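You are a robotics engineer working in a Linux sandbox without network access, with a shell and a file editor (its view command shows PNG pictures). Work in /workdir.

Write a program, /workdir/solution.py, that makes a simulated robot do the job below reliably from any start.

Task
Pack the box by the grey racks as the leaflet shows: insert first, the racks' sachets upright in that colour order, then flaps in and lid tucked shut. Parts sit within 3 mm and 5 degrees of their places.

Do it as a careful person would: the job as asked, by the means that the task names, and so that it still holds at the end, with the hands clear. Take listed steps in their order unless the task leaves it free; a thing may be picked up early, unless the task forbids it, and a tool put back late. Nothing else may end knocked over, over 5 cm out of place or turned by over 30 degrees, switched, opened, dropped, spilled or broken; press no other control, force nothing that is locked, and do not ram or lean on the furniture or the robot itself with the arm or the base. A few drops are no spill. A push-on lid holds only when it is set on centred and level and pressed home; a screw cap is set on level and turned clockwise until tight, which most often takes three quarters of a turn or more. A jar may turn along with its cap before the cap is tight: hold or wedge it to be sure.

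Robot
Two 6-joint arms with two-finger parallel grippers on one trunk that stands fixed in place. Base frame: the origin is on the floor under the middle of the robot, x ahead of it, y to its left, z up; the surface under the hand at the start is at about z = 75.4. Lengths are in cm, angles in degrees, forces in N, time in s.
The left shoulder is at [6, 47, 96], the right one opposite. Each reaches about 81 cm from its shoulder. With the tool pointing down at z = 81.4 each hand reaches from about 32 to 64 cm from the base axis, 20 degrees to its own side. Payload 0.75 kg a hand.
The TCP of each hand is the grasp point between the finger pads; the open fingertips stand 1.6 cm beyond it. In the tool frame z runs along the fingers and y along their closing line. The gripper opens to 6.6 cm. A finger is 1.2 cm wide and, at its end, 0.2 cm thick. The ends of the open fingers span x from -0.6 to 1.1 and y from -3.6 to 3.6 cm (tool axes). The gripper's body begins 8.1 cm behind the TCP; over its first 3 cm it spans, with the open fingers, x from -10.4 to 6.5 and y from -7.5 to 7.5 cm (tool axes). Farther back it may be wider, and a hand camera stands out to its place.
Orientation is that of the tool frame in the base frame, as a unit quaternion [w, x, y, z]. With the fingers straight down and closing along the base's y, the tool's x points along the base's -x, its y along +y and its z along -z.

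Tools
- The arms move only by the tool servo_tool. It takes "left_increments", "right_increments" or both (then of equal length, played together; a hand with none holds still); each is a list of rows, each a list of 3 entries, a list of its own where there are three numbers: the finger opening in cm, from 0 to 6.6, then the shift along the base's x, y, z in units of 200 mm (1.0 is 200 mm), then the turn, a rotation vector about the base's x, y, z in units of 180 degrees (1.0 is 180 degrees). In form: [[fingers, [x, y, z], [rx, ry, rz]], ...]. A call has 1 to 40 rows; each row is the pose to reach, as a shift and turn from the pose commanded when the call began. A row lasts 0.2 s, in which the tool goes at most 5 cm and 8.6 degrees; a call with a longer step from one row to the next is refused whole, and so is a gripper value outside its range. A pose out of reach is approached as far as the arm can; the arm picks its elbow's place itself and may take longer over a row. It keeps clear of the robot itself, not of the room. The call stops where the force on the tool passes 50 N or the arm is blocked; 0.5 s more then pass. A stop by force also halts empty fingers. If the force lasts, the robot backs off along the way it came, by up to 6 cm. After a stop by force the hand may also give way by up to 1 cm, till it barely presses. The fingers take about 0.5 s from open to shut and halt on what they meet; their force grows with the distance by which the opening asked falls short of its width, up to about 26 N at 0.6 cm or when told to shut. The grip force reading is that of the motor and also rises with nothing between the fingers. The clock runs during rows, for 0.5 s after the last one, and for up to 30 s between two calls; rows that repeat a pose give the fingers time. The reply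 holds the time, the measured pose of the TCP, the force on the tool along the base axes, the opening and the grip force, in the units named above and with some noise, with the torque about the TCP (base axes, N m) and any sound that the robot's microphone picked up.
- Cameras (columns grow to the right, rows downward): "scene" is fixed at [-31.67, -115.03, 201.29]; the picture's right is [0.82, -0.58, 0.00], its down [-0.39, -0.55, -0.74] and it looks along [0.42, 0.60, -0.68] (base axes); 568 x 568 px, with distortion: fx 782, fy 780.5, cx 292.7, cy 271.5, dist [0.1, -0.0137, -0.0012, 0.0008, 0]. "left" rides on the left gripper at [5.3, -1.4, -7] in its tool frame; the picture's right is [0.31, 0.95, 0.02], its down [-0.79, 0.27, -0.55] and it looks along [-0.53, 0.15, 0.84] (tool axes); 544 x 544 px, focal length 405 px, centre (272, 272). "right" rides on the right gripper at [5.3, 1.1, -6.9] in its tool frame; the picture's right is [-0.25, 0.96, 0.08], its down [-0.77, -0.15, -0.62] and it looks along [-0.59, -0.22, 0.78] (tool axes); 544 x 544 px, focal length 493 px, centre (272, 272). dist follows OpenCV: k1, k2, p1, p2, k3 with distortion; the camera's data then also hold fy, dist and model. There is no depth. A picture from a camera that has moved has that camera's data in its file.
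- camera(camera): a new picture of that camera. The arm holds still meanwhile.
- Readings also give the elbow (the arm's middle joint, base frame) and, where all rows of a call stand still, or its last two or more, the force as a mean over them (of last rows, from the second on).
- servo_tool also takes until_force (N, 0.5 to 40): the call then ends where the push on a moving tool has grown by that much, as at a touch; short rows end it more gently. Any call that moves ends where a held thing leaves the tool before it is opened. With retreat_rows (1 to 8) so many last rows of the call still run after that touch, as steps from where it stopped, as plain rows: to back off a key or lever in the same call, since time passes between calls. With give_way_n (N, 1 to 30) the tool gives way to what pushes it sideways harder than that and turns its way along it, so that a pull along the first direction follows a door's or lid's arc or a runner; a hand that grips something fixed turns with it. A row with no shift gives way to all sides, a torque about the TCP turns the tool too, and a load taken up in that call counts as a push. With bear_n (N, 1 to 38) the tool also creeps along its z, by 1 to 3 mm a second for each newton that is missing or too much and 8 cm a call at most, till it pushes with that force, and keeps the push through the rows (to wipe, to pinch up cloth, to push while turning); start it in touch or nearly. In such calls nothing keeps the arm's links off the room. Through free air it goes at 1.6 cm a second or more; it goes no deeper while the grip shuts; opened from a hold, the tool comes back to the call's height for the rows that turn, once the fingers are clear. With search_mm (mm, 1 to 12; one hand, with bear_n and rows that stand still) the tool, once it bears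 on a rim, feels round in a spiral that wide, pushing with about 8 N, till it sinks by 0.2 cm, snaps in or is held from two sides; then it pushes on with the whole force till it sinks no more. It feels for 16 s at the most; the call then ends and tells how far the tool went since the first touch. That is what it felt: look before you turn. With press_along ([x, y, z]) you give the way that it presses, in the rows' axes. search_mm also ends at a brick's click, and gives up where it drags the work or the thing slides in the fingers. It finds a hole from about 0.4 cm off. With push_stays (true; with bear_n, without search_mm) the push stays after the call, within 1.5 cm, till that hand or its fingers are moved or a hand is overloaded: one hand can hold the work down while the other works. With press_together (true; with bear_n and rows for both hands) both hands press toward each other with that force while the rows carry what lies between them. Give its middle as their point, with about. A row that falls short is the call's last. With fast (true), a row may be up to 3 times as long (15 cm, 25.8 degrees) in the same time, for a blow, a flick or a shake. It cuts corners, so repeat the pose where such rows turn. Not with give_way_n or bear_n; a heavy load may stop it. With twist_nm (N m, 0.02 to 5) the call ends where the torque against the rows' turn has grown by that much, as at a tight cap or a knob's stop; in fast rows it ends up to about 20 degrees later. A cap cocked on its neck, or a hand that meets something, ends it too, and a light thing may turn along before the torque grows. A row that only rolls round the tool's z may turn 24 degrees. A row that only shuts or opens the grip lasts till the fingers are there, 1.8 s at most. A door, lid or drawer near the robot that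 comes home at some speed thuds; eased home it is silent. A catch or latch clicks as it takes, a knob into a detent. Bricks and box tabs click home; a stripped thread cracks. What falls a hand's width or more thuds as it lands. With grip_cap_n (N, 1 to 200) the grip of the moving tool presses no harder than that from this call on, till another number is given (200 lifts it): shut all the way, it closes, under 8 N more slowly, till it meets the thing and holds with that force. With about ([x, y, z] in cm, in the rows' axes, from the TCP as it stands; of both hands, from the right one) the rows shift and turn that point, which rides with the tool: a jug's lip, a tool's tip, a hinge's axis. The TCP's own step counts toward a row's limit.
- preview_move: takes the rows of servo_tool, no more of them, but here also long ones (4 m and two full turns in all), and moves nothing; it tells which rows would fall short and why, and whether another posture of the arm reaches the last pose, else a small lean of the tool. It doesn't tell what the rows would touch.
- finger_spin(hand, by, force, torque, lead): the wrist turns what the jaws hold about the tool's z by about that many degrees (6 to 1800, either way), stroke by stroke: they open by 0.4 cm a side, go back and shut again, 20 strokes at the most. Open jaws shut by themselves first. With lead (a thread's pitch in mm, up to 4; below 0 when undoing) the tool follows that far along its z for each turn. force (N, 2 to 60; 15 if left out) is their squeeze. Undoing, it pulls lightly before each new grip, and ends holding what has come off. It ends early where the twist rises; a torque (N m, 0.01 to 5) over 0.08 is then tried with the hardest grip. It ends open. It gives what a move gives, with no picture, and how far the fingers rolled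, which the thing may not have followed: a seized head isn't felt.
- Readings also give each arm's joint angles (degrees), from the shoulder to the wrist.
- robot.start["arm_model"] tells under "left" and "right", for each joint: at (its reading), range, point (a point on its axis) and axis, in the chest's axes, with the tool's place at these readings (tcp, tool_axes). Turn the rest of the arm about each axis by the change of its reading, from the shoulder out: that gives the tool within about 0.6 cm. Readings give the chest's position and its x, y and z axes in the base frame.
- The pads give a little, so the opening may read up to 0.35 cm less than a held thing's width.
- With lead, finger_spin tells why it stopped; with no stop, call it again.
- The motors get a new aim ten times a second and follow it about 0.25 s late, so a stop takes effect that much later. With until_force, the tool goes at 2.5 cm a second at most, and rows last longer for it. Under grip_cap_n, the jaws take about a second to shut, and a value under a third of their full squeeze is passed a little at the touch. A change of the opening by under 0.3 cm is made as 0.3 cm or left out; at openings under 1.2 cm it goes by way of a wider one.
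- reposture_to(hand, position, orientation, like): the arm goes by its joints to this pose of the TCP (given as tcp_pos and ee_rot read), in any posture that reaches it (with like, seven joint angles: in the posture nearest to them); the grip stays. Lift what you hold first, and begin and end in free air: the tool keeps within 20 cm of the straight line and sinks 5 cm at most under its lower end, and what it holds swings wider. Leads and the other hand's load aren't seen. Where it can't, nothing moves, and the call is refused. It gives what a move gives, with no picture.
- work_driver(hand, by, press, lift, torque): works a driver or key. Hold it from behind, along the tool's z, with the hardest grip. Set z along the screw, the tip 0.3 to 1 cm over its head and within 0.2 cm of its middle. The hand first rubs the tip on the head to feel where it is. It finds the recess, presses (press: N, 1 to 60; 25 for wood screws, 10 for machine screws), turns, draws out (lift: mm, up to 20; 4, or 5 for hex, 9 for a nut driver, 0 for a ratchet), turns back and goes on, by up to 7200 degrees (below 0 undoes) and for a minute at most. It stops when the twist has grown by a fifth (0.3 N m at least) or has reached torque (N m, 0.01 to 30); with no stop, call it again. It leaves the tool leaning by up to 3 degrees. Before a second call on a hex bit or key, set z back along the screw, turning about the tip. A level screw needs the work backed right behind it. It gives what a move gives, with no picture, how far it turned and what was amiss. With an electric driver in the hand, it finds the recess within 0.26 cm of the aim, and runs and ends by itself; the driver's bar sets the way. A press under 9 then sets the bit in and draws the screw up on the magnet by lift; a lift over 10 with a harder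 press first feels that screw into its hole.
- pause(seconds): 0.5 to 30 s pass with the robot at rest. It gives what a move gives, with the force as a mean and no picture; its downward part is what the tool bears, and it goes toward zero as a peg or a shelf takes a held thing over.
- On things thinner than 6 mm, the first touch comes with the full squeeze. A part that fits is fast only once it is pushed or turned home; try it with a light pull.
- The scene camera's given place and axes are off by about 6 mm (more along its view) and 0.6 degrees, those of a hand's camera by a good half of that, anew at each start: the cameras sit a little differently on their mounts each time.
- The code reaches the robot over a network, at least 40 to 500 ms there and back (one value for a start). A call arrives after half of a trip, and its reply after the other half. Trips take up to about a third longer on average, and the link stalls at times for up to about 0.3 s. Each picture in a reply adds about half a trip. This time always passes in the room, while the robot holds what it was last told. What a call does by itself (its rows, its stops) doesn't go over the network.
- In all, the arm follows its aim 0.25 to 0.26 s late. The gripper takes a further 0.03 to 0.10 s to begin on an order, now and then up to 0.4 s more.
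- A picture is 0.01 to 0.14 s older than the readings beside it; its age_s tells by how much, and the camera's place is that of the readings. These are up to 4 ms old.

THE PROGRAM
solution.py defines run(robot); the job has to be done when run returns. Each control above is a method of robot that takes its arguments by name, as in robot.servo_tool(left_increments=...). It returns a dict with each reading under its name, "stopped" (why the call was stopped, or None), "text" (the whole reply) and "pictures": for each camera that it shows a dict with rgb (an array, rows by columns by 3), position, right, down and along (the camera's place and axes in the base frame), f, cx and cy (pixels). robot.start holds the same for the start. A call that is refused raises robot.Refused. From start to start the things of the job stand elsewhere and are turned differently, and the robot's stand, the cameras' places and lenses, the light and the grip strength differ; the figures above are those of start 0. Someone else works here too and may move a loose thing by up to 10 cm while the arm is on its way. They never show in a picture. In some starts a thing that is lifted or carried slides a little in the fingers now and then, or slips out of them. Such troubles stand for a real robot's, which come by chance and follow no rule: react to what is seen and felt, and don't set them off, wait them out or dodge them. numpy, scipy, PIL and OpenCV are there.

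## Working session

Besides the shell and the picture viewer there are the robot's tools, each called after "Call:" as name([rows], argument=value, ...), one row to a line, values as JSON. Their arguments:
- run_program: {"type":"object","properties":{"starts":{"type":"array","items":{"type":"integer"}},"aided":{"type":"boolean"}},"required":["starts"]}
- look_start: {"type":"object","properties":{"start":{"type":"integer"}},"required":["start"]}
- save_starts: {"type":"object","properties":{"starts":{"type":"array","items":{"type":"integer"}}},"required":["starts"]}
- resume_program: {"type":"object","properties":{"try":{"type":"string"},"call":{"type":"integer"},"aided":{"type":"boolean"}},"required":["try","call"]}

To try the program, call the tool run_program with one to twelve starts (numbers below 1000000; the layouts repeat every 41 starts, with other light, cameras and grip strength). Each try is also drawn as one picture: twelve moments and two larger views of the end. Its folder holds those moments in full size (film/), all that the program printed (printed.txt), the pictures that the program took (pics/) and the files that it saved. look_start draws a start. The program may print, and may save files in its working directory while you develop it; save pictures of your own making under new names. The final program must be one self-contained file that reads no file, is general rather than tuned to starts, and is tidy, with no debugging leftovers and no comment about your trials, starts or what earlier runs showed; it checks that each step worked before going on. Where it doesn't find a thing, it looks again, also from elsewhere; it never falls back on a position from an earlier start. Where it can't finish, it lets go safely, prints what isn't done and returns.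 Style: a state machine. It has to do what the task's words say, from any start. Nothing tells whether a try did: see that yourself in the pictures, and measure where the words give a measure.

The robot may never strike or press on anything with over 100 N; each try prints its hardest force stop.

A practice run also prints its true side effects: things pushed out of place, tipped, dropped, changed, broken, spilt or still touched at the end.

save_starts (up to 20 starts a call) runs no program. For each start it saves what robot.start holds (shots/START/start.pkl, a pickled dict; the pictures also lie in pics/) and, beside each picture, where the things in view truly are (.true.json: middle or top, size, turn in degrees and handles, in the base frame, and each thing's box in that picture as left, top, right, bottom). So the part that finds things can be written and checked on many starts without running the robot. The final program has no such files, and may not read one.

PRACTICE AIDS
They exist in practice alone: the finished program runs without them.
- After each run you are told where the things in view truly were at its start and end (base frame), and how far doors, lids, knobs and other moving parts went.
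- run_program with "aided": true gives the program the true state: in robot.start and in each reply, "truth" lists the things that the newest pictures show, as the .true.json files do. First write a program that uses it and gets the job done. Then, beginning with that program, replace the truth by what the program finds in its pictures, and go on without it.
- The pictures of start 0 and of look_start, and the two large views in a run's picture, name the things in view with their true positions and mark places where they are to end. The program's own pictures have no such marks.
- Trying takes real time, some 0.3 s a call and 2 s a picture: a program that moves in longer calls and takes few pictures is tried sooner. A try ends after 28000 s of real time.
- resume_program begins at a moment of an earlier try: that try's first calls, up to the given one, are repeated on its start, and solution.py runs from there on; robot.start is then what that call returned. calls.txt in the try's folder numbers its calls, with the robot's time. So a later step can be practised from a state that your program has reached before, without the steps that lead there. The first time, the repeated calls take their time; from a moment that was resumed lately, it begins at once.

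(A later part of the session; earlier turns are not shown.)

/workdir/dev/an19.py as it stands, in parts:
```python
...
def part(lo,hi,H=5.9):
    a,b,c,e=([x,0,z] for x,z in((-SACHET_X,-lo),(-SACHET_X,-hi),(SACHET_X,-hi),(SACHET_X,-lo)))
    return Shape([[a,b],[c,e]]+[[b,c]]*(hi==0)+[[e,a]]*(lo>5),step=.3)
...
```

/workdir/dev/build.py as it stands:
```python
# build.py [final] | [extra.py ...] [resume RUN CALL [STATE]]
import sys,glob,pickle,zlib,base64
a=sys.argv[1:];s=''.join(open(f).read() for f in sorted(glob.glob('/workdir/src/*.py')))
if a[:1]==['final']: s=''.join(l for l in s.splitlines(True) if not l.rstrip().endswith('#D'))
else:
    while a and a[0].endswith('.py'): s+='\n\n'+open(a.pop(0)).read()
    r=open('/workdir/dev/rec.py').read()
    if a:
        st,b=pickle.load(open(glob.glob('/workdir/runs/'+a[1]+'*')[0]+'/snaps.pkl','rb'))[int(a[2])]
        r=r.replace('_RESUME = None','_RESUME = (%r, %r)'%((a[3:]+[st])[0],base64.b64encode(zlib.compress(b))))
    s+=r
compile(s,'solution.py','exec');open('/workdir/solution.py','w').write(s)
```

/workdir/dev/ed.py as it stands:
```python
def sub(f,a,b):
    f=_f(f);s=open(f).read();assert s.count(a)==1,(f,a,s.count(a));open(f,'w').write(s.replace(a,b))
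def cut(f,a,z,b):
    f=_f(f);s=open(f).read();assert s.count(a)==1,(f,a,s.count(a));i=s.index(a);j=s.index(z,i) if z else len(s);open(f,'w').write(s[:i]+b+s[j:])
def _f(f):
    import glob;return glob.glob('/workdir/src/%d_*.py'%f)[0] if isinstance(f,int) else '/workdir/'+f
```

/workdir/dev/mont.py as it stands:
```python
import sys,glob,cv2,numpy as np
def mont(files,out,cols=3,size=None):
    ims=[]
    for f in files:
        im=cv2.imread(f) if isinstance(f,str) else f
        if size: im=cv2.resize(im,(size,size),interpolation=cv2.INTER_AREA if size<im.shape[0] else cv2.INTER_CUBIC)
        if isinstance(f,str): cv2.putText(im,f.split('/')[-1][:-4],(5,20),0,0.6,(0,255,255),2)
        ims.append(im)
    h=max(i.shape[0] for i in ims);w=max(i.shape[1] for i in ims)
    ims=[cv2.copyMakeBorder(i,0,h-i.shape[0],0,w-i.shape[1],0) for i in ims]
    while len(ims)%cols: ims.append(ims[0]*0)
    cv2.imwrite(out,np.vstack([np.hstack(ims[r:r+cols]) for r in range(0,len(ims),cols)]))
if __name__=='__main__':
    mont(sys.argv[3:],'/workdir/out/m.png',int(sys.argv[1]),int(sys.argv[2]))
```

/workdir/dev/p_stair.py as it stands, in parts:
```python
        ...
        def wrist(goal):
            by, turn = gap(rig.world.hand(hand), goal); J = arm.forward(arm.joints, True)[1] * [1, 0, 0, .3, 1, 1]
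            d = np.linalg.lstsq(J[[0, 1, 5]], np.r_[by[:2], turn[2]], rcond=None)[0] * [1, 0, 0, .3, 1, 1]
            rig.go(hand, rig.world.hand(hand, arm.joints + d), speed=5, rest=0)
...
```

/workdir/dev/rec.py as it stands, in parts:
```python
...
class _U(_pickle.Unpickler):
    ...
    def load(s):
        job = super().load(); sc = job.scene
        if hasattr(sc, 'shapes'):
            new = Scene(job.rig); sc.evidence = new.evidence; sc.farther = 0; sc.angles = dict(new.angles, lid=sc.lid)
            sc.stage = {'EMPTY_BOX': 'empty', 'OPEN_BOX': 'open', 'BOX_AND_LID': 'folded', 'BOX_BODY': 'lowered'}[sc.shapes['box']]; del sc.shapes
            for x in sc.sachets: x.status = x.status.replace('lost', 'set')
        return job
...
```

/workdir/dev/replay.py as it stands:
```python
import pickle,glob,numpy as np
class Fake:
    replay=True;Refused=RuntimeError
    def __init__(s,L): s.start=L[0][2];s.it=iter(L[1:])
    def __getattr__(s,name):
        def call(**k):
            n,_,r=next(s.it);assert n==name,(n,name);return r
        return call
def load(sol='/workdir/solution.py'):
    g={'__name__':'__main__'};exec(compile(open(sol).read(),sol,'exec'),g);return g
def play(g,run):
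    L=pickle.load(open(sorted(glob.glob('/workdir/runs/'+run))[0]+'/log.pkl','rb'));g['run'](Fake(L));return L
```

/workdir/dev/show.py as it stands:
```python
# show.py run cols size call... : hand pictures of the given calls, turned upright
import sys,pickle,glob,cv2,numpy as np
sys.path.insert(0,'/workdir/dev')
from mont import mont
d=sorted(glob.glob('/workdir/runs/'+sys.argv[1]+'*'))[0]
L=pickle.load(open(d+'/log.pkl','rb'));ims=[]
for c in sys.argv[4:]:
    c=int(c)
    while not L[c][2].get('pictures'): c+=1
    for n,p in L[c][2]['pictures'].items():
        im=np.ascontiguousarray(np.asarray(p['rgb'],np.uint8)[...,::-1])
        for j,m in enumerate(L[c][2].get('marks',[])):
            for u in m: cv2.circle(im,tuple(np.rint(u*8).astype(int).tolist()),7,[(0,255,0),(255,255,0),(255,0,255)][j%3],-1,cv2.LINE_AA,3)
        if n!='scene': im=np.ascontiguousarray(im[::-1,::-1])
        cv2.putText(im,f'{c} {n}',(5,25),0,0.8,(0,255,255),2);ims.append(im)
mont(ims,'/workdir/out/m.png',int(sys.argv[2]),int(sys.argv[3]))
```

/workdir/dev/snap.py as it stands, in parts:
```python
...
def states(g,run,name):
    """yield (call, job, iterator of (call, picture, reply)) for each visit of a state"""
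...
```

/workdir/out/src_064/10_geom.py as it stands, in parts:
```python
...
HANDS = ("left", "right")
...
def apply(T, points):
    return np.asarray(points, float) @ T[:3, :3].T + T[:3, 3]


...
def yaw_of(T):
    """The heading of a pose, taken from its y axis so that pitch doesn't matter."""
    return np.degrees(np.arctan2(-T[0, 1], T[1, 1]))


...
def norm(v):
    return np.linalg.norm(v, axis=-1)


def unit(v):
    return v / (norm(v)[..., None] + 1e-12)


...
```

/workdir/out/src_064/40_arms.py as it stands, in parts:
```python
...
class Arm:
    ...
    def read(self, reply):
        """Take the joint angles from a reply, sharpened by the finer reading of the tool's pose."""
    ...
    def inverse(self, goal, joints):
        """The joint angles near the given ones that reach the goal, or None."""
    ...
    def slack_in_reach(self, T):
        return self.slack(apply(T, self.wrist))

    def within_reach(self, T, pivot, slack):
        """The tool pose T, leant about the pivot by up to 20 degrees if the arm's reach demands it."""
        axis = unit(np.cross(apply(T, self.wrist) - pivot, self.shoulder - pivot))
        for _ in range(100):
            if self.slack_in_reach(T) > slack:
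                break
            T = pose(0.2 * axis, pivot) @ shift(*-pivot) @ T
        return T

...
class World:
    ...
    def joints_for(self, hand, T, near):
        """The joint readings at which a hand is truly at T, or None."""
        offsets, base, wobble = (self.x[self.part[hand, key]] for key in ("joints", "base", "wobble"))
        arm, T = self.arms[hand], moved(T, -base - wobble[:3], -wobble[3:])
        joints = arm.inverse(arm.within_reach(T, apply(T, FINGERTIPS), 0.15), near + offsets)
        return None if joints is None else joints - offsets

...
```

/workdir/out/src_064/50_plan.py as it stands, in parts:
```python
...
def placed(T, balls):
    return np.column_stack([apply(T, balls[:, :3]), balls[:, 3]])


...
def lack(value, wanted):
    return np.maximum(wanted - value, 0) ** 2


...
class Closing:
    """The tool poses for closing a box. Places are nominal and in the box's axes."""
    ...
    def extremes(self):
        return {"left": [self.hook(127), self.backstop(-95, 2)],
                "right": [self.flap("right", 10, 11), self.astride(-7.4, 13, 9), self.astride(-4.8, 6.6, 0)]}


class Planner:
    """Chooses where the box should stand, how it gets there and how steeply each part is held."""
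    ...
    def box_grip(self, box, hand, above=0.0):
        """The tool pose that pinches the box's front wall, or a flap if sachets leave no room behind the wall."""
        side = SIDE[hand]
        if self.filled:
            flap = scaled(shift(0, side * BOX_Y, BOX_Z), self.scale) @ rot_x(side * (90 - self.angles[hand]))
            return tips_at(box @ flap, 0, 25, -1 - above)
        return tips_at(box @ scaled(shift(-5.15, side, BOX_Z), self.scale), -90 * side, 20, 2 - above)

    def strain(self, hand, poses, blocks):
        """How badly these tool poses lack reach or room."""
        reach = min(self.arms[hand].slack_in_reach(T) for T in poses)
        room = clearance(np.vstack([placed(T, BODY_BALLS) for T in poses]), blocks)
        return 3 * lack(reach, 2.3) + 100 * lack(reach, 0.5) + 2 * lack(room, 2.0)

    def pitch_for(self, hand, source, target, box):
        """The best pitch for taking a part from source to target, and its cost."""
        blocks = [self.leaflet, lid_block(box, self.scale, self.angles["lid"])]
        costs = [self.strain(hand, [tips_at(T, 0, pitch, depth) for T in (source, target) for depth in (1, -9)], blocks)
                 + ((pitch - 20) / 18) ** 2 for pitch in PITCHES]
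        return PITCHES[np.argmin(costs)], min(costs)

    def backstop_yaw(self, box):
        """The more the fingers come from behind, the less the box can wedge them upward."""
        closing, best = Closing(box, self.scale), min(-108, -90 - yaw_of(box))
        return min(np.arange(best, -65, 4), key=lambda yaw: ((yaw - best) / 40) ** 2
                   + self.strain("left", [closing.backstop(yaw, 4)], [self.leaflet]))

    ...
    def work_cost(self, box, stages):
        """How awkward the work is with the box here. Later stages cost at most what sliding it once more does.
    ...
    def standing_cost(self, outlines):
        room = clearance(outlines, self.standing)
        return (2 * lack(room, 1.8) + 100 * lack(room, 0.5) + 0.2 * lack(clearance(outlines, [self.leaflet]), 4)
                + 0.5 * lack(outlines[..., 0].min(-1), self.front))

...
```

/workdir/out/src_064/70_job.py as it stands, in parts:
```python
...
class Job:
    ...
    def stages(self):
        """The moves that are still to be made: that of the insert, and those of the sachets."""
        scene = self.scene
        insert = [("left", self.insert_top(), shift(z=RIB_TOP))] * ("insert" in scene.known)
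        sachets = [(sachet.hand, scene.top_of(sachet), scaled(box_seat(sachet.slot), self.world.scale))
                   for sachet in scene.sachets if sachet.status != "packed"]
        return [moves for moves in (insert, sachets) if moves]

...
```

```bash
cd /workdir && cat dev/plantest.py dev/fake.py; cat dev/rec.py
```

```text
exec(open('/workdir/dev/fake.py').read())
def one(s):
    J=fakejob(s)
    if not J: return
    Sc=J.scene;out='%d (%.0f %.0f %.0f)'%(s,*Sc.box[:2,3],yaw_of(Sc.box));odd=False
    for stage in range(3):
        P=Planner(Sc);B=Sc.box;r=P.place_for(B,J.stages(),HANDS,6 if stage else 1)
        if r: J.world.put('box',r[1][-1],.1);G=Sc.box;sl=P.slide(B,G,HANDS)[2];out+=' %s>(%.0f %.0f %.0f) room%.1f way%.1f sl%.0f'%(r[0][0],*G[:2,3],yaw_of(G),clearance(placed(G,P.outline),P.standing),min(clearance(placed(T,P.outline),P.solid) for T in along([B]+r[1])),sl);odd|=stage>0 or sl>1
        G=Sc.box;st=J.stages()
        c=max(P.pitch_for(h,a,G@t,G)[1] for h,a,t in st[0]) if st else P.work_cost(G,[]);out+=' %s%.1f'%('ISC'[stage],c);odd|=c>2.5
        Sc.known.discard('insert')
        if stage==1:
            for sa in Sc.sachets: sa.status='packed'
    return out*bool(odd)
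print(*filter(None,Pool(2).map(one,list(map(int,sys.argv[1:])) or range(40))),sep='\n')
exec(open('/workdir/dev/lib.py').read())
from multiprocessing import Pool
import time
def fakejob(s,worst=True):
    T=truth(s);S=T['sachets']
    if len(S)<10: return None
    st=start(s);b=T['box'];k=b['size'][0]/14;z=b['centre'][2]-3.3*k;rng=np.random.default_rng(s)
    B=pose((0,0,b['yaw']+90),b['centre'][:2]+[z]);I=pose((0,0,wrap(T['insert']['yaw']+90+20,180)-20),T['insert']['centre'][:2]+[z])
    class F: start=st;Refused=RuntimeError
    J=Job(F());W=J.world;Sc=J.scene;W.x[:2]=z,k;W.put('box',B,.1);W.put('insert',I,.1);Sc.known|={'box','insert'};R=[]
    for h,g,slots in zip(HANDS,(S[:5],S[5:]),((9,8,6,4,2),(0,1,3,5,7)) if worst else ((0,2,4,6,8),(1,3,5,7,9))):
        c=np.array([t['centre'] for t in g]);d=np.median(-np.diff(c,axis=0),0);Rk=pose((0,0,np.degrees(np.arctan2(-d[0],d[1]))),[*c.mean(0)[:2],z]);R.append(Rk)
        Sc.sachets+=[Sachet(h,0,Rk@shift(p[0],p[1],6.7*k),0,slot=int(n)) for p,n in zip(apply(inv(Rk),c),rng.permutation(slots))]
    Sc.sachets.sort(key=lambda s:s.slot)
    lf=T.get('leaflet') or (survey(s)[2]['leaflet'] if s in SURVEYED else None)
    Lf,kl=(pose((0,0,lf['yaw']+90),lf['centre'][:2]+[z])@shift(-lf['size'][1]/2),lf['size'][0]/42.4) if lf else (shift(*(R[1][:3,3]+[9,-11,0])),1)
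    leaf=block(Lf@rot_y(15),[0,-21.2*kl,0],[4,21.2*kl,30.6*kl]);Sc.leaflet=True;Sc.leaflet_block=lambda:leaf
    Sc.racks=dict(zip(HANDS,R));Sc.where=lambda T,h=0:T
    for h,a in J.rig.arms.items():
        raw=st['pictures'][h];a.mount=inv(a.reading)@pose(Rotation.from_matrix(np.column_stack([raw['right'],raw['down'],raw['along']])).as_rotvec(degrees=True),raw['position']);a.joints=J.rig.path(h,[shift(27,SIDE[h]*21,106)@pointing(0,-8)],16)[-1]
    return J


# ---- development recorder
import pickle as _pickle, traceback as _tb, time as _time
class _Rec:
    def __init__(s, robot):
        s._r = robot; s.start = robot.start; s.Refused = robot.Refused; s.log = [('start', {}, robot.start)]; s.lines = []; s.t = 0
    def __getattr__(s, name):
        def call(**kw):
            try: r = getattr(s._r, name)(**kw)
            except s.Refused as e:
                s.log.append((name, kw, {'refused': str(e)})); note('REFUSED', e); raise
            s.log.append((name, kw, r)); s.t = r.get('time_s', s.t)
            if r.get('stopped'): note('STOPPED', r['stopped'])
            odd = [l for l in r.get('text', '').split('\n') if not l.startswith(('left_', 'right_', 'time_s', 'chest', 'taken', 'left joints', 'right joints', 'truth'))]
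            if odd: note('TEXT', *odd)
            return r
        return call
_REC = None
def note(*a):
    with np.printoptions(precision=2, suppress=True, linewidth=200):
        _REC.lines.append('[%d %.0fs] ' % (len(_REC.log) - 1, _REC.t) + ' '.join('%.2f' % x if isinstance(x, float) else str(x) for x in a))
def true_things(name, r=None):
    r = r or next(r for _, _, r in _REC.log[::-1] if r.get('truth'))
    return [t for t in r.get('truth', []) if t['name'].endswith(name)]
_measure = World.measure
def _m(self, name, picture, *a, **k):
    f = _measure(self, name, picture, *a, **k)
    note('  measure', name, picture.hand, *((float(f.support), f.count, f.change) if f else ('FAIL',)), '->', self.x[self.part[name]], 'z', float(self.table), 'k %.3f' % self.scale)
    if f: mark(picture, f.pose, a[0])
    return f
World.measure = _m
import io as _io, base64 as _b64, zlib as _zl
_c = [[x, 0, z] for x, z in ((-SACHET_X, 0), (SACHET_X, 0), (SACHET_X, -5.9), (-SACHET_X, -5.9))]
_SACH = Shape([[_c[i], _c[(i + 1) % 4]] for i in range(4)], step=.3)
def mark(picture, T, shape=_SACH):
    r = next(r for _, k, r in _REC.log[::-1] if k.get('camera') == picture.hand)
    r.setdefault('marks', []).append(picture.outline(shape, T)[1])
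def compare(job, name, T):
    rs = [r for _, _, r in _REC.log[::-1] if r.get('truth')]
    if not rs: return
    b = next(t for r in rs for t in true_things('variety box', r)); k = b['size'][0] / 14
    B = pose((0, 0, b['yaw'] + 90), b['centre']) @ shift(z=-3.3 * k)
    mine = apply(inv(job.scene.box), T[:3, 3]); c = [apply(inv(B), t['centre']) for t in true_things(name, rs[0])]
    note('  CMP', name, 'mine', mine, 'true-mine', min(c, key=lambda c: norm(c - mine)) - mine if c else None)
def _last(name):
    return next((t for _, _, r in _REC.log[::-1] if r.get('truth') for t in true_things(name, r)), None)
def _true_box():
    b = _last('variety box')
    if b: k = b['size'][0] / 14; return pose((0, 0, b['yaw'] + 90), b['centre']) @ shift(z=-3.3 * k), k, b
def _true_sachets():
    B, k, b = _true_box(); out = {}; iy = apply(inv(B), _last('insert')['centre'])[1]
    for t in true_things('sachet'):
        c = apply(inv(B), t['corners']); m = apply(inv(B), t['centre']); i = int(round(4.5 - m[1] / RIB_PITCH / k))
        if 0 <= i < 10 and abs(m[0]) < 2 and m[2] >= out.get(i, [0] * 3)[2]:
            out[i] = m[0], m[1] - iy - (4.5 - i) * RIB_PITCH * k, m[2], np.degrees(np.arctan(np.linalg.lstsq(np.c_[c[:, [2, 0]], np.ones(4)], c[:, 1], rcond=None)[0][0])) if np.abs(c[:, 2] - m[2]).min() > 2.3 else np.nan
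    return out
def sachets(job):
    if _true_box(): note('  SACHETS', ' '.join('%d(%.2f %.2f %.0f)' % (i, s[0], s[1], s[3]) for i, s in sorted(_true_sachets().items())), 'ins', apply(inv(_true_box()[0]), _last('insert')['centre']))
def trace(job, tag):
    if not _true_box(): return
    b = _true_box()[2]; s = job.sachet; T = _true_sachets()
    if job.grip is not None: job._g = job.grip
    note('  TRACE', tag, 'ctl', difference(job.seat(s), job.world.hand(job.hand) @ job._g)[:3], 'roll %.0f' % np.degrees(job.world.hand(job.hand)[2, 1]), 'true', np.array(T.get(s.slot, ())), 'prev', np.array(T.get(s.slot - 1, [0] * 4))[[1, 3]], b['centre'], b['yaw'], b['tilt'])
def hang(job):
    if not _true_box(): return
    B, k, _ = _true_box(); M = inv(job.scene.box) @ job.held()
    a = min((apply(inv(B @ M), t['corners'] + [t['centre']]) for t in true_things('sachet')), key=lambda a: norm(a[4] + [0, 0, 3]))
    note('  HANG', a[4] + [0, 0, 2.95 * k], 'bot', a[a[:, 2] < -4.4, 1], 'top', a[a[:, 2] > -1.4, 1])
_TOP = Shape([[_c[0], _c[1]]], step=1.2)
def top_note(job, s, *q):
    t = _true_sachets().get(s.slot, [np.nan] * 4) if _true_box() else [np.nan] * 4
    note('  TOP', s.slot, np.array(s.offset), 'q', np.array(q), 'true', np.array(t), 'ins', job.scene.insert_in_box[:2, 3])
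def tell(job, hand):
    if not _true_box(): return
    B, k, b = _true_box(); w = job.rig.arms[hand].width / 2; now = lambda n: (_last(n) or {}).get('now')
    note('  TELL', hand[0], apply(inv(B) @ job.world.hand(hand), [.76, -SIDE[hand] * w, 1.6]) / k, 'lid', now('lid'), 'b', 100 - now('tuck flap'), 'w', 2 * w, 'G', _REC.log[-1][2][hand + '_grip_force'], 'lean %.0f' % np.degrees(SIDE[hand] * np.arctan2(*(inv(B) @ job.world.hand(hand))[[2, 0], 1] * [1, SIDE[hand]])), b['centre'], b['yaw'], b['tilt'], _REC.log[-1][2].get('heard') or '', 'flaps', now('left dust flap'), now('right dust flap'))
def truly(job):
    if _true_box(): note('  TRUE lid', _last('lid')['now'], 'b', 100 - _last('tuck flap')['now'])
def _safe(f):
    def g(*a, **k):
        try: f(*a, **k)
        except Exception as e: _REC.lines.append('[0 0s] DEVERR %s %r' % (f.__name__, e))
    return g
for _n in 'note mark compare sachets trace hang top_note tell truly'.split(): globals()[_n] = _safe(globals()[_n])
class _P(_pickle.Pickler):
    def persistent_id(s, o):
        if o is _REC: return '_REC'
        if isinstance(o, type) and globals().get(o.__name__) is o and o is not Rotation: return o.__name__
class _U(_pickle.Unpickler):
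    def persistent_load(s, n): return globals().get(n, n)
    def load(s):
        job = super().load(); sc = job.scene
        if hasattr(sc, 'shapes'):
            new = Scene(job.rig); sc.evidence = new.evidence; sc.farther = 0; sc.angles = dict(new.angles, lid=sc.lid)
            sc.stage = {'EMPTY_BOX': 'empty', 'OPEN_BOX': 'open', 'BOX_AND_LID': 'folded', 'BOX_BODY': 'lowered'}[sc.shapes['box']]; del sc.shapes
            for x in sc.sachets: x.status = x.status.replace('lost', 'set')
        return job
_SNAPS = {}
def snapshot(job, state):
    f = _io.BytesIO(); _P(f).dump(job); _SNAPS[len(_REC.log) - 1] = (state, f.getvalue())
    if state != 'next_step': note('==', state, *([job.sachet.slot, job.sachet.hand] if job.sachet else []))
_RESUME = None
def _resume(robot):
    job = _U(_io.BytesIO(_zl.decompress(_b64.b64decode(_RESUME[1])))).load(); job.run(_RESUME[0])
_run = _resume if _RESUME else run
def run(robot):
    global _REC
    _REC = _Rec(robot); t0 = _time.time(); c0 = _time.process_time()
    try: _run(_REC)
    except BaseException:
        note(_tb.format_exc()); print(_tb.format_exc()[-300:])
    finally:
        note('real', _time.time() - t0, 'cpu', _time.process_time() - c0)
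        if not getattr(robot, 'replay', False) is True:
            _pickle.dump(_REC.log, open('log.pkl', 'wb')); _pickle.dump(_SNAPS, open('snaps.pkl', 'wb')); open('notes.txt', 'w').write('\n'.join(_REC.lines) + '\n')
```

```bash
cd /workdir && cat dev/tk.py dev/tk2.py; python3 - <<'E'
import glob,re
for d in sorted(glob.glob('runs/06[0-4]*')):
    try: L=open(d+'/notes.txt').read().split('\n')
    except: continue
    for i,l in enumerate(L):
        if '== tuck_lid' in l:
            box=[x for x in L[:i] if 'measure box' in x][-1].split('->')[1].split('z')[0]
            seg=L[i:i+24]
            j=[k for k,x in enumerate(seg) if 'settle r' in x]
            if not j: continue
            u=[x for x in seg if 'UNDER' in x][0]
            t=[x for x in seg[j[-1]:] if 'TELL r' in x][:2]
            f=lambda x:re.sub(r'\s+',' ',x.split('TELL r')[1].split(' w ')[0])+' '+re.search(r'lean \S+',x)[0]
            print(d[5:].replace('_start',' '),re.sub(r'\.\d+','',box),re.sub(r'\s+',' ',u.split(']')[2]),'|',*map(f,t))
E
```

```text
import sys,glob,re
for d in sorted(sum((glob.glob('/workdir/runs/'+a+'*') for a in sys.argv[1:]),[])):
    N=open(d+'/notes.txt').read()
    for n,part in enumerate(re.split(r'== tuck_lid',N)[1:4]):
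        part=part.split('==')[0];o=[]
        for l in part.split('\n'):
            m=re.search(r'TELL r \[(.*?)\] lid (\S+) b (\S+)',l)
            if m: x=[float(v) for v in m[1].split()];o.append('%.1f/%.1f L%.0f b%.0f'%(-x[0],x[2],float(m[2]),float(m[3])))
        print(d.split('start')[1],re.search(r'\[(\d+) ',part)[1],' | '.join(o))
import sys,glob,re
for d in sorted(sum([glob.glob('/workdir/runs/'+a+'*') for a in sys.argv[1:]],[])):
    N=open(d+'/notes.txt').read()
    for part in N.split('== tuck_lid')[1:]:
        part=part.split('== ')[0]
        U=re.findall(r'UNDER \[.*?\] (\S+) \[ *(\S+).*?near \[ *(\S+) +\S+ +([\d.]+) *\] angle (\S+) W (\S+)',part)
        print(d[-3:],' | '.join('%.2f/%.1f a%.0f w%.1f'%(-float(x),float(z),float(a),float(w))+('?' if float(s)<.88 else '') for s,bx,x,z,a,w in U[1:9]))
060 205  [35 -1  3]   0.89 [-0.81 -0.05 0.3  |  [-5.44 2.36 7.95] lid 16.80 b 79.00 lean 12  [-4.92 2.32 7.63] lid 13.00 b 99.50 lean 8
060 206  [40  0   2]   0.89 [-0.8 -0.11 0.39 |  [-5.41 1.83 8.08] lid 16.60 b 78.50 lean 12  [-4.68 1.81 7.78] lid 13.60 b 104.40 lean 8
060 207  [37 -5 -8]   0.91 [-0.39 -0.05 1.31 |  [-5.45 1.98 7.92] lid 18.50 b 74.90 lean 12  [-4.82 2. 7.64] lid 14.20 b 102.00 lean 8
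060 208  [37  9  37]   0.92 [-1.09 -0.07 -3.46 |  [-5.52 -1.67 7.54] lid 5.40 b 44.80 lean 11  [-5.05 -1.61 7.35] lid 2.50 b 43.60 lean 7
060 208  [36  9 33]   0.91 [-1.01 -0.13 -3.06 |  [-5.29 -1.55 7.67] lid 5.20 b 44.30 lean 11  [-5.12 -1.64 7.33] lid 2.40 b 43.20 lean 7
060 208  [35  8 30]   0.64 [-0.15 -0.22 -2.79 |  [-5.09 -2.45 7.42] lid 3.00 b 41.90 lean 11  [-5.07 -2.42 7.31] lid 2.20 b 41.90 lean 7
060 208  [34  8 25]   0.78 [ 1.18 -0.38 -3.49 |  [-5.1 -2.47 7.23] lid 1.70 b 38.90 lean 11  [-5.24 -2.48 7.07] lid 0.90 b 35.40 lean 7
060 208  [33  8 17]   0.84 [-0.51 -0.41 -1.73 |  [-5.52 -0.91 6.92] lid 2.00 b 41.30 lean 11  [-5.2 -0.77 7.2 ] lid 1.70 b 41.30 lean 8
060 208  [32  8 15]   0.86 [ 1.7 -0.19 -1.15 |  [-5.15 -2.2 7.33] lid 2.50 b 41.40 lean 11  [-5.16 -2.2 7.1 ] lid 1.10 b 41.10 lean 7
060 209  [47   3 14]   0.89 [-0.37 -0.06 0.21 |  [-6.15 -1.73 7.8 ] lid 15.30 b 74.70 lean 12  [-5.42 -1.72 7.52] lid 11.20 b 97.50 lean 8
060 210  [43  5 43]   0.91 [-1.86 0.09 -5.79 |  [-4.88 -3.1 7.89] lid 18.10 b 73.10 lean 11  [-4.34 -3.1 7.94] lid 18.50 b 92.60 lean 9
060 210  [42  4 36]   0.91 [-1.44 0.06 -4.26 |  [-4.66 -2.6 7.94] lid 18.80 b 76.60 lean 12  [-4.45 -2.63 7.6 ] lid 13.90 b 90.20 lean 8
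060 210  [41  3 34]   0.93 [-0.91 -0.08 -3.76 |  [-4.75 -1.67 7.58] lid 15.20 b 78.10 lean 12  [-4.26 -1.75 7.66] lid 15.70 b 97.00 lean 9
060 211  [41  0 -3]   0.93 [-0.34 -0.03 0.78 |  [-5.39 1.37 7.85] lid 16.60 b 73.00 lean 12  [-4.77 1.35 7.52] lid 11.80 b 95.80 lean 7
060 212  [38 -4  5]   0.91 [-0.61 -0. 1.12 |  [-4.76 1.76 8.27] lid 17.30 b 80.40 lean 12  [-4.14 1.66 7.95] lid 13.70 b 102.30 lean 8
060 213  [42 -5  2 ]   0.90 [-0.22 -0.08 -1.46 |  [-5.11 1.79 7.9 ] lid 16.60 b 79.70 lean 12  [-4.35 1.74 7.94] lid 18.10 b 101.40 lean 9
060 213  [43 -5  4]   0.90 [-0.28 -0.04 -0.97 |  [-5.02 1.82 7.86] lid 16.20 b 82.00 lean 12  [-4.28 1.67 7.88] lid 17.50 b 103.80 lean 9
060 214  [36  2   5]   0.92 [-0.33 -0.03 -0.25 |  [-5.04 -0.25 8.01] lid 18.70 b 84.50 lean 12  [-4.45 -0.25 7.87] lid 16.70 b 104.30 lean 8
060 216  [39  0  1]   0.89 [-0.45 -0.12 -0.13 |  [-5.2 1.21 8.02] lid 15.30 b 68.80 lean 12  [-3.94 1.28 7.92] lid 14.90 b 109.50 lean 8
061 217  [41 11 21]   0.93 [-0.56 0. -2.12 |  [-5.96 -2.38 8.31] lid 16.50 b 39.30 lean 10  [-4.9 -2.29 8.01] lid 19.50 b 69.00 lean 13
061 217  [41  9 34]   0.93 [-1.06 -0.03 -3.31 |  [-6.07 -2.51 7.87] lid 14.70 b 40.00 lean 11  [-4.95 -2.35 7.66] lid 16.90 b 67.50 lean 13
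061 218  [44 10  36]   0.93 [-1.05 -0.01 -2.82 |  [-7.1 -0.82 7.95] lid 11.90 b 35.10 lean 9  [-5.76 -0.67 7.96] lid 17.40 b 76.70 lean 13
061 219  [31 -0  0]   0.89 [-0.75 -0.07 0.36 |  [-6.92 1.72 7.91] lid 12.40 b 37.20 lean 9  [-5.55 1.96 8.16] lid 19.00 b 58.00 lean 13
061 220  [45 -8 21 ]   0.91 [-0.32 -0.05 1.18 |  [-6.68 1.41 7.9 ] lid 12.10 b 39.30 lean 9  [-4.93 1.49 7.74] lid 17.10 b 90.30 lean 13
061 221  [43  4 21 ]   0.92 [-0.55 -0.01 -1.43 |  [-6.67 -3.04 7.99] lid 13.60 b 39.30 lean 9  [-5.33 -2.73 7.91] lid 18.90 b 75.30 lean 13
061 222  [40   8 32]   0.93 [-0.94 -0.13 -3.32 |  [-6.19 -2.46 8.08] lid 13.20 b 39.20 lean 9  [-4.72 -2.17 7.92] lid 16.80 b 81.10 lean 13
061 223  [43  0 -0]   0.90 [-0.43 -0.11 0.21 |  [-6.61 0.66 8.1 ] lid 13.80 b 36.30 lean 9  [-5.33 0.72 7.99] lid 17.70 b 61.30 lean 13
061 224  [40   2  7]   0.88 [-0.74 -0.04 -1.12 |  [-7.07 -0.66 8.06] lid 13.50 b 36.40 lean 9  [-5.77 -0.59 8.08] lid 19.50 b 67.90 lean 13
061 225  [34 -1 -6]   0.89 [-0.66 -0.05 0.55 |  [-6.58 2.23 8.01] lid 12.50 b 35.70 lean 9  [-4.91 2.14 8.02] lid 19.70 b 75.00 lean 13
061 227  [38 -0  6]   0.87 [-0.33 -0.08 -1.01 |  [-6.66 1.81 7.96] lid 10.60 b 39.10 lean 9  [-5.06 2.07 7.95] lid 16.20 b 82.40 lean 13
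061 228  [36.    0  -0]   0.89 [-0.54 0.01 0.86 |  [-7.23 1.22 8.14] lid 13.00 b 42.10 lean 9  [-5.59 1.03 8.07] lid 18.90 b 80.70 lean 13
062 229  [38 -1  0 ]   0.92 [-0.4 -0.12 0.43 |  [-6.92 2.23 8.25] lid 13.80 b 39.10 lean 9  [-5.98 1.99 7.69] lid 14.00 b 59.80 lean 13
062 229  [37 -2  0]   0.92 [-0.38 -0.01 1.24 |  [-7.05 2.09 7.88] lid 12.20 b 41.20 lean 11  [-5.68 2.15 8.07] lid 18.40 b 68.60 lean 13
062 230  [37  0  0]   0.89 [-0.35 0.08 -0.75 |  [-6.13 1.87 8.19] lid 12.90 b 37.60 lean 9  [-4.71 2.02 8.27] lid 19.80 b 72.10 lean 13
062 231  [42 -0  0]   0.89 [-0.19 0.02 0.76 |  [-6.54 2.18 8.13] lid 11.90 b 34.60 lean 9  [-5.77 2.12 7.8 ] lid 13.30 b 55.50 lean 13
062 232  [37 -1 -0]   0.84 [-0.56 0.03 -1.14 |  [-5.92 1.96 8.33] lid 12.90 b 39.50 lean 9  [-4.37 1.85 8.18] lid 17.20 b 77.30 lean 13
062 232  [38 -1 -1]   0.91 [-0.36 -0.05 1.44 |  [-5.86 1.53 8.16] lid 12.70 b 36.30 lean 11  [-4.16 1.6 8.14] lid 17.80 b 82.50 lean 13
062 232  [37 -1 -0]   0.87 [-0.61 -0.17 -0.33 |  [-5.88 1.76 7.96] lid 12.10 b 37.20 lean 13  [-4.5 1.87 7.81] lid 13.70 b 77.90 lean 13
062 234  [37  1 12]   0.90 [-0.76 0. -0.52 |  [-6.87 0.74 8.26] lid 14.00 b 39.20 lean 9  [-5.47 0.74 7.9 ] lid 17.30 b 78.50 lean 13
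062 236  [36  0  1]   0.90 [-0.81 -0.07 0.45 |  [-7.23 1.62 8.03] lid 12.10 b 34.60 lean 9  [-5.9 1.44 7.9 ] lid 17.10 b 65.60 lean 14
062 237  [42  0 -1]   0.91 [-0.59 -0.03 1.19 |  [-6.82 0.97 8.1 ] lid 13.00 b 35.60 lean 9  [-5.23 1.08 8.11] lid 19.60 b 75.60 lean 14
062 238  [41  6 20]   0.92 [-0.44 -0.06 -1.3  |  [-6.59 -1.92 8.06] lid 14.70 b 39.20 lean 10  [-5.72 -2.04 7.4 ] lid 14.20 b 61.50 lean 13
062 240  [38 -1 -3]   0.91 [-0.56 -0.01 1.39 |  [-6.84 1.83 8.05] lid 12.60 b 40.50 lean 9  [-5.36 1.99 7.93] lid 18.00 b 77.30 lean 13
063 233  [36   3 11]   0.91 [-0.52 -0.14 -0.86 |  [-6.91 -2.1 7.9 ] lid 12.10 b 38.00 lean 10  [-5.14 -2.04 7.98] lid 19.00 b 81.90 lean 13
064 233  [35  4 15]   0.92 [-0.48 -0.03 -1.18 |  [-6.64 -2.29 8. ] lid 13.20 b 41.30 lean 9  [-5.04 -2.05 7.75] lid 18.20 b 80.80 lean 13
064 235  [39 -2 -0]   0.91 [-0.18 -0.02 0.49 |  [-6.72 1.96 8.12] lid 13.60 b 35.70 lean 9  [-5.48 1.83 7.68] lid 16.00 b 70.60 lean 13
064 237  [41.    0  1]   0.92 [-0.39 -0.04 1.42 |  [-6.58 1.44 8.31] lid 15.20 b 39.00 lean 9  [-5.19 1.26 7.9 ] lid 18.20 b 77.40 lean 13
064 239  [42 -0  2]   0.89 [-0.38 0. 1.19 |  [-6.08 1.78 8.14] lid 14.20 b 39.60 lean 9  [-4.97 1.76 7.95] lid 18.20 b 75.60 lean 13
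064 241  [50 -0 20]   0.92 [-0.43 -0.27 0.91 |  [-6.09 1.78 8.1 ] lid 10.60 b 34.70 lean 9  [-4.73 1.51 7.26] lid 1.30 b 43.30 lean 12
064 241  [50 -1 27]   0.91 [-0.44 -0.2 0.62 |  [-6.13 1.94 7.97] lid 10.40 b 41.40 lean 11  [-4.48 2.12 7.49] lid 1.80 b 42.70 lean 13
064 241  [50 -1 33]   0.91 [-0.51 -0.2 0.48 |  [-6.11 1.75 7.67] lid 10.40 b 39.50 lean 13  [-5.68 1.91 7.78] lid 11.90 b 48.60 lean 13
064 242  [37 -1  -2]   0.90 [-0.65 0.03 0.25 |  [-6.7 2.25 8.37] lid 14.20 b 35.40 lean 9  [-5.35 2.47 8.2 ] lid 19.30 b 68.00 lean 13
064 244  [40  10 20]   0.91 [-0.53 -0.02 -1.77 |  [-6.62 -1.69 8.07] lid 13.80 b 36.30 lean 9  [-5.29 -1.8 8.01] lid 18.90 b 73.20 lean 13
064 250  [45  1  5]   0.91 [-0.2 -0.04 0.09 |  [-7.43 -0.23 7.81] lid 11.80 b 39.60 lean 9  [-5.65 -0.06 7.76] lid 18.60 b 81.10 lean 14
064 261  [45 -8 20]   0.89 [-0.66 -0.09 0.66 |  [-6.59 1.48 7.96] lid 12.80 b 39.00 lean 9  [-5.34 1.81 7.73] lid 16.00 b 78.10 lean 13
064 261  [45 -9  27]   0.88 [-0.66 -0.04 1.34 |  [-6.86 1.36 7.86] lid 12.50 b 34.70 lean 11  [-5.16 1.44 8.05] lid 20.40 b 77.60 lean 14
```

```bash
cd /workdir && grep -h "plan " runs/06[0-4]*/notes.txt -H | awk -F'[][ ]' '$2>70' | cut -c6-90 | uniq -w 14; cd dev; cat > an53.py <<'E'
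exec(open('snap.py').read())
g=load();globals().update({k:v for k,v in g.items() if not k.startswith('__')})
for c,job,pics in states(g,'064_start258','place_box'):
    if c!=304: continue
    P=Planner(job.scene);a=job.rig.arms['left'];print(a.range,a.home,a.upper,a.fore,np.degrees(a.least_rise),a.wrist,a.points,a.axes,sep='\n')
    B=job.scene.box
    for h in HANDS:
      a=job.rig.arms[h]
      for ab in (6,4,2,0):
        T=P.box_grip(B,h,ab);j=a.inverse(T,a.joints);print(h,ab,a.slack_in_reach(T),j,job.world.joints_for(h,T,a.joints))
    print(job.scene.angles,[(h,round(P.pitch_for(h,s,B@t,B)[1],1)) for h,s,t in job.stages()[0]],P.work_cost(B,job.stages()),P.work_cost(B,[]),P.standing_cost(placed(B,P.outline)))
E
python3 an53.py
```

```text
060_start211/notes.txt:[496 860s]   plan right [41.  4.] -5.00
061_start220/notes.txt:[345 563s]   plan right [45. -9.] 20.00
064_start241/notes.txt:[395 616s]   plan right [50. -1.] 20.00
064_start258/notes.txt:[304 518s]   plan left [43. 10.] 10.00
064_start259/notes.txt:[225 380s]   plan left [44.  9.] 15.00
064_start261/notes.txt:[400 636s]   plan right [45. -8.] 20.00
[[-172.5  172.5]
 [-101.5   67.5]
 [   4.5  175.5]
 [-172.5  172.5]
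 [-102.5  123.5]
 [-172.5  172.5]]
[49.87  5.09 80.62  0.02 95.1  49.77]
30.58233150039415
29.996214761199454
11.26942909436004
[ -0.01   0.   -19.97]
[[  6.04  47.01  91.18]
 [  6.04  47.01  95.99]
 [ 11.58  40.44 125.34]
 [ 24.44  25.18 126.84]
 [ 30.86  17.56 127.58]
 [ 30.76  17.67 117.11]]
[[ 0.    0.   -1.  ]
 [ 0.76  0.64  0.  ]
 [ 0.76  0.64  0.  ]
 [-0.64  0.76 -0.07]
 [ 0.76  0.64 -0.  ]
 [ 0.01 -0.01  1.  ]]
left 6 29.816416141714708 [ 48.7    6.72 130.2  -77.56  21.52 160.93] [ 48.48   6.42 130.42 -76.92  23.12 161.8 ]
left 4 28.833998128665318 [ 48.95  10.93 128.4  -83.55  21.29 167.56] [ 48.74  10.64 128.64 -82.98  22.9  168.51]
left 2 26.9621261153549 None None
left 0 24.993051215664224 None None
right 6 2.51433428965181 [40.62 53.1  44.72 27.51 55.4   1.74] [40.45 52.27 45.79 28.74 56.41 -1.24]
right 4 2.559779679684766 [41.55 54.37 45.69 27.82 52.99  1.47] [41.39 53.55 46.75 29.06 54.01 -1.52]
right 2 2.4761669233633086 [42.48 55.86 46.2  28.1  50.79  1.29] [42.32 55.06 47.25 29.37 51.8  -1.71]
right 0 2.2645620042762395 [43.41 57.58 46.28 28.35 48.78  1.22] [43.25 56.78 47.33 29.64 49.79 -1.79]
{'lid': 115.0, 'left': np.int64(126), 'right': 118.0} [('right', np.float64(1.2)), ('right', np.float64(1.2)), ('left', np.float64(0.1)), ('left', np.float64(1.7))] 11.139902965390288 1310.9968859624885 0.2639348310126726
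```

```bash
cd /workdir && cp -r src out/src_064b && python3 - <<'E'
exec(open('dev/ed.py').read())
sub(40,'''    def within_reach(self, T, pivot, slack):''','''    def wrist_bend(self, T):
        """How far the tool points below the forearm's line. Where that is nil, the wrist turns over."""
        reach = apply(T, self.wrist) - self.shoulder
        span, outward = norm(reach), unit(reach * (1, 1, 0))
        dip = np.arccos(min((span ** 2 + self.fore ** 2 - self.upper ** 2) / (2 * span * self.fore), 1))
        return np.degrees(np.arctan2(reach[2], reach @ outward) - dip - np.arctan2(T[2, 2], T[:3, 2] @ outward))

    def within_reach(self, T, pivot, slack):''')
sub(50,'''        """How badly these tool poses lack reach or room."""
        reach = min(self.arms[hand].slack_in_reach(T) for T in poses)
''','''        """How badly these tool poses lack reach, room or a bend in the wrist."""
        arm = self.arms[hand]
        reach, bend = min(map(arm.slack_in_reach, poses)), min(map(arm.wrist_bend, poses))
''')
sub(50,'''+ 2 * lack(room, 2.0)
''','''+ 2 * lack(room, 2.0) + 0.04 * lack(bend, 18)
''')
E
python3 dev/build.py; sed -i 's/return out\*bool(odd)/return out*bool(odd or os.environ.get("ALL"))/; 1i import os' dev/plantest.py; sed -i 's/ room%.1f way%.1f sl%.0f/ r%.1f w%.1f s%.0f/' dev/plantest.py; ALL=1 python3 dev/plantest.py
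```

```text
0 (42 -5 -6) r>(36 0 -0) r3.0 w2.0 s0 I0.1 S0.4 C0.0
1 (46 1 -13) l>(39 0 -0) r4.7 w3.9 s0 I0.1 S3.2 C0.0
2 (44 -3 -0) r>(38 -2 -10) r1.8 w-1.0 s0 I0.1 S0.7 C0.0
3 (47 8 16) l>(39 10 30) r1.7 w1.4 s0 I0.5 S2.0 C1.0
4 (51 3 24) l>(49 4 15) r1.7 w2.8 s0 I0.1 l>(44 2 5) r3.0 w3.1 s0 S13.5 r>(50 1 15) r1.8 w1.8 s0 C1.3
5 (39 9 -13) l>(41 6 20) r3.1 w3.1 s0 I0.2 S1.2 C0.0
6 (49 2 13) l>(41 1 -0) r3.7 w4.2 s0 I0.1 S4.4 C0.0
7 (46 1 -29) l>(36 0 -0) r4.2 w2.1 s0 I0.1 S0.5 C0.0
8 (43 -3 -11) r>(37 0 -0) r2.5 w3.1 s0 I0.1 S0.5 C0.0
9 (44 9 -34) l>(35 2 10) r2.1 w2.7 s0 I0.1 S0.1 C0.1
10 (47 -2 -14) r>(40 -3 -5) r1.6 w1.5 s0 I0.1 S2.9 C0.1
11 (44 4 25) l>(40 -1 -0) r5.0 w4.8 s0 I0.1 S1.8 C0.0
12 (50 10 -7) l>(45 11 35) r1.2 w1.0 s0 I0.2 S4.7 r>(45 12 -5) r3.7 w1.3 s0 C0.0
13 (54 7 -28) l>(45 8 10) r1.5 w-1.4 s0 I0.1 l>(44 8 25) r1.0 w2.5 s0 S3.6 C1.5
14 (38 -1 95) r>(33 -1 -0) r2.3 w1.9 s1 I0.1 S0.4 C0.1
15 (49 -7 -22) r>(44 -9 -30) r1.9 w1.8 s0 I0.8 S3.6 l>(46 -7 25) r2.2 w1.7 s0 C0.0
16 (54 8 -7) l>(44 5 10) r1.6 w1.5 s0 I0.1 l>(43 5 15) r1.6 w2.1 s0 S6.6 C0.0
18 (47 1 74) l>(46 2 5) r2.4 w1.9 s1 I0.1 l>(44 0 -0) r3.6 w4.1 s0 S10.7 C0.0
19 (43 2 -36) l>(41 1 -0) r1.3 w1.6 s0 I0.1 S3.6 C0.0
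20 (48 2 -9) l>(36 1 5) r3.1 w3.0 s0 I0.1 S0.3 C0.0
21 (54 -5 5) r>(41 -1 -5) r1.7 w1.6 s0 I0.1 S4.7 C0.0
22 (46 5 -13) l>(39 0 -0) r1.1 w1.6 s0 I0.1 S3.1 C0.0
23 (50 -0 3) r>(38 0 -0) r2.1 w2.8 s0 I0.1 S1.9 C0.0
25 (40 1 -3) l>(36 0 -0) r3.0 w3.1 s0 I0.1 S0.3 C0.0
26 (46 -2 13) r>(43 -2 5) r1.5 w2.3 s0 I0.5 r>(42 -1 -5) r1.2 w2.1 s0 S6.1 C0.8
28 (42 6 44) l>(36 4 20) r3.5 w2.2 s0 I0.1 S0.1 C0.2
29 (43 2 -32) l>(33 2 5) r1.5 w1.9 s0 I0.1 S0.1 C0.0
30 (48 -3 13) r>(39 -3 -5) r1.5 w2.2 s0 I0.1 S2.0 C0.0
31 (38 4 -19) l>(36 3 10) r1.7 w2.6 s0 I0.1 S0.4 C0.0
32 (45 -2 -16) r>(41 -1 -5) r2.9 w2.2 s0 I0.1 S4.5 C0.0
33 (50 11 12) l>(42 7 20) r3.1 w3.2 s0 I0.1 S2.8 C0.0
34 (44 -3 4) r>(43 0 -0) r1.7 w1.8 s0 I0.1 S1.6 C0.0
35 (48 -4 11) r>(40 -4 -0) r1.8 w3.2 s0 I0.1 r>(39 -2 -5) r0.4 w1.4 s0 S5.4 C0.0
36 (52 -1 10) r>(47 0 10) r1.9 w3.3 s0 I1.5 l>(44 0 -0) r1.7 w3.1 s0 S10.9 C0.2
37 (50 2 -27) l>(38 -2 -5) r1.2 w1.5 s0 I0.1 S0.8 C0.0
38 (45 5 73) l>(40 6 20) r1.7 w0.8 s0 I0.1 S1.2 C0.3
39 (44 11 -2) l>(40 10 30) r1.2 w0.1 s0 I0.1 S2.8 C3.5
```

```bash
cd /workdir && cat > dev/an54.py <<'E'
import glob,pickle,numpy as np,re
from multiprocessing import Pool
def one(d):
    L=pickle.load(open(d+'/log.pkl','rb'));o=d[-3:]
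    for h in ('left',):
        J=np.array([r[h+'_joint angles'] for _,_,r in L if h+'_joint angles' in r])[:,4:]
        b=np.degrees(np.arctan2(np.sin(np.radians(J[:,1]))*np.cos(np.radians(J[:,0])),np.cos(np.radians(J[:,1]))));i=b.argmin()
        o+=' b%.0f %s m5 %.0f m6 %.0f'%(b[i],np.round(J[i]).astype(int),J[:,1].min(),np.abs(J[:,2]).max())
    return o if b[i]<14 else ''
print(*filter(None,Pool(2).map(one,sorted(glob.glob('runs/06[0-4]*')))),sep='\n')
E
python3 dev/an54.py
```

```text
205 b9 [ 30  10 -72] m5 10 m6 104
206 b10 [-53  16   6] m5 16 m6 96
207 b13 [-42  17 -16] m5 17 m6 99
208 b10 [-59  19  58] m5 17 m6 111
209 b-16 [  0 -16  -1] m5 -16 m6 92
210 b8 [-39  10  26] m5 10 m6 103
211 b6 [-74  20 103] m5 15 m6 103
214 b8 [-68  20  26] m5 9 m6 105
215 b-1 [-91  39 140] m5 28 m6 140
216 b11 [-57  19   4] m5 19 m6 102
217 b5 [ 19   6 -47] m5 6 m6 104
218 b3 [-30   4  14] m5 3 m6 100
219 b9 [ 26  10 -64] m5 10 m6 107
221 b-9 [-112   22  132] m5 11 m6 132
222 b8 [-56  14  46] m5 13 m6 104
223 b13 [-42  17 -13] m5 17 m6 92
224 b8 [-64  18  18] m5 12 m6 101
225 b6 [-64  13  10] m5 13 m6 103
227 b10 [-63  20  21] m5 11 m6 97
228 b7 [-68  17  22] m5 11 m6 103
229 b9 [-58  17   8] m5 15 m6 98
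230 b10 [-58  17   5] m5 16 m6 104
231 b10 [-50  15  -4] m5 15 m6 93
232 b9 [-53  14  -6] m5 12 m6 101
233 b6 [  7   6 -42] m5 6 m6 101
234 b7 [  1   7 -28] m5 7 m6 100
236 b7 [-67  18  24] m5 10 m6 99
237 b7 [-55  12   1] m5 12 m6 101
238 b8 [-10   8 -14] m5 8 m6 96
240 b4 [-73  14  92] m5 14 m6 104
233 b6 [  6   6 -40] m5 6 m6 107
233 b5 [-37   6   8] m5 6 m6 104
235 b11 [-51  18   0] m5 17 m6 109
237 b6 [-59  12   7] m5 12 m6 102
239 b13 [-48  19  -8] m5 19 m6 118
241 b11 [-73  33 110] m5 21 m6 110
242 b9 [-52  14   0] m5 14 m6 93
244 b3 [-68   7  59] m5 5 m6 106
250 b-17 [ -3 -17   1] m5 -17 m6 91
258 b2 [-85  22 170] m5 20 m6 170
259 b3 [-53   5 121] m5 5 m6 142
```

```bash
cd /workdir/dev; cat > an53.py <<'E'
exec(open('snap.py').read())
g=load();globals().update({k:v for k,v in g.items() if not k.startswith('__')})
for run in '064_start241 064_start261 064_start250 061_start220 061_start218 061_start217 061_start222 064_start244 064_start237'.split():
  for c,job,pics in states(g,run,'tuck_lid'):
    P=Planner(job.scene);B=job.scene.box;C=Closing(B,job.world.scale)
    print(run[-3:],c,B[:2,3],round(yaw_of(B)),*[np.array([job.rig.arms[h].slack_in_reach(T) for T in ps]) for h,ps in C.extremes().items()],'bs',round(P.backstop_yaw(B)),'cost %.1f'%P.work_cost(B,[]),job.world.x[job.world.part['right','joints']]);break
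E
python3 an53.py; python3 show.py 064_start241 3 420 483 490 509; 
```

```text
241 475 [50.09 -0.85] 21 [7.26 2.66] [14.89  7.32  2.3 ] bs -87 cost 0.0 [ 0.1  -0.24  0.23 -1.11 -2.17  0.53]
261 539 [45.04 -8.09] 20 [7.31 2.31] [22.85 15.31 10.66] bs -86 cost 0.2 [ 0.24  0.16 -0.19 -1.95 -0.09 -3.8 ]
250 473 [45.87  1.59] 6 [9.24 2.28] [17.48 10.97  6.84] bs -84 cost 0.0 [ 0.54 -0.21  0.11 -2.84  1.36  1.87]
220 455 [45.53 -8.76] 22 [6.73 1.8 ] [22.6  15.18 10.45] bs -84 cost 0.6 [ 0.29  0.17 -0.21 -1.98 -0.13 -3.86]
218 504 [44.26 10.6 ] 36 [22.28 13.97] [ 8.36  1.7  -3.41] bs -126 cost 815.2 [-0.48 -0.76 -0.48  5.58  1.34  1.56]
217 429 [41.75 11.85] 22 [20.33 13.4 ] [11.09  5.38  0.89] bs -112 cost 3.0 [ 0.04  0.19 -0.01 -1.02 -1.11  2.73]
222 429 [40.4   8.06] 33 [23.55 14.93] [13.72  7.24  2.23] bs -123 cost 0.7 [ 0.09 -0.14 -0.43 -0.44 -1.06 -2.87]
244 466 [40.5  10.78] 20 [20.69 13.08] [13.36  7.72  3.04] bs -110 cost 0.0 [ 0.68 -0.   -0.12 -1.28 -1.14  0.81]
237 451 [41.    0.44] 1 [11.19  4.8 ] [21.38 14.43 10.97] bs -100 cost 0.0 [ 1.04  0.13  0.02 -2.25 -2.71  0.2 ]
```

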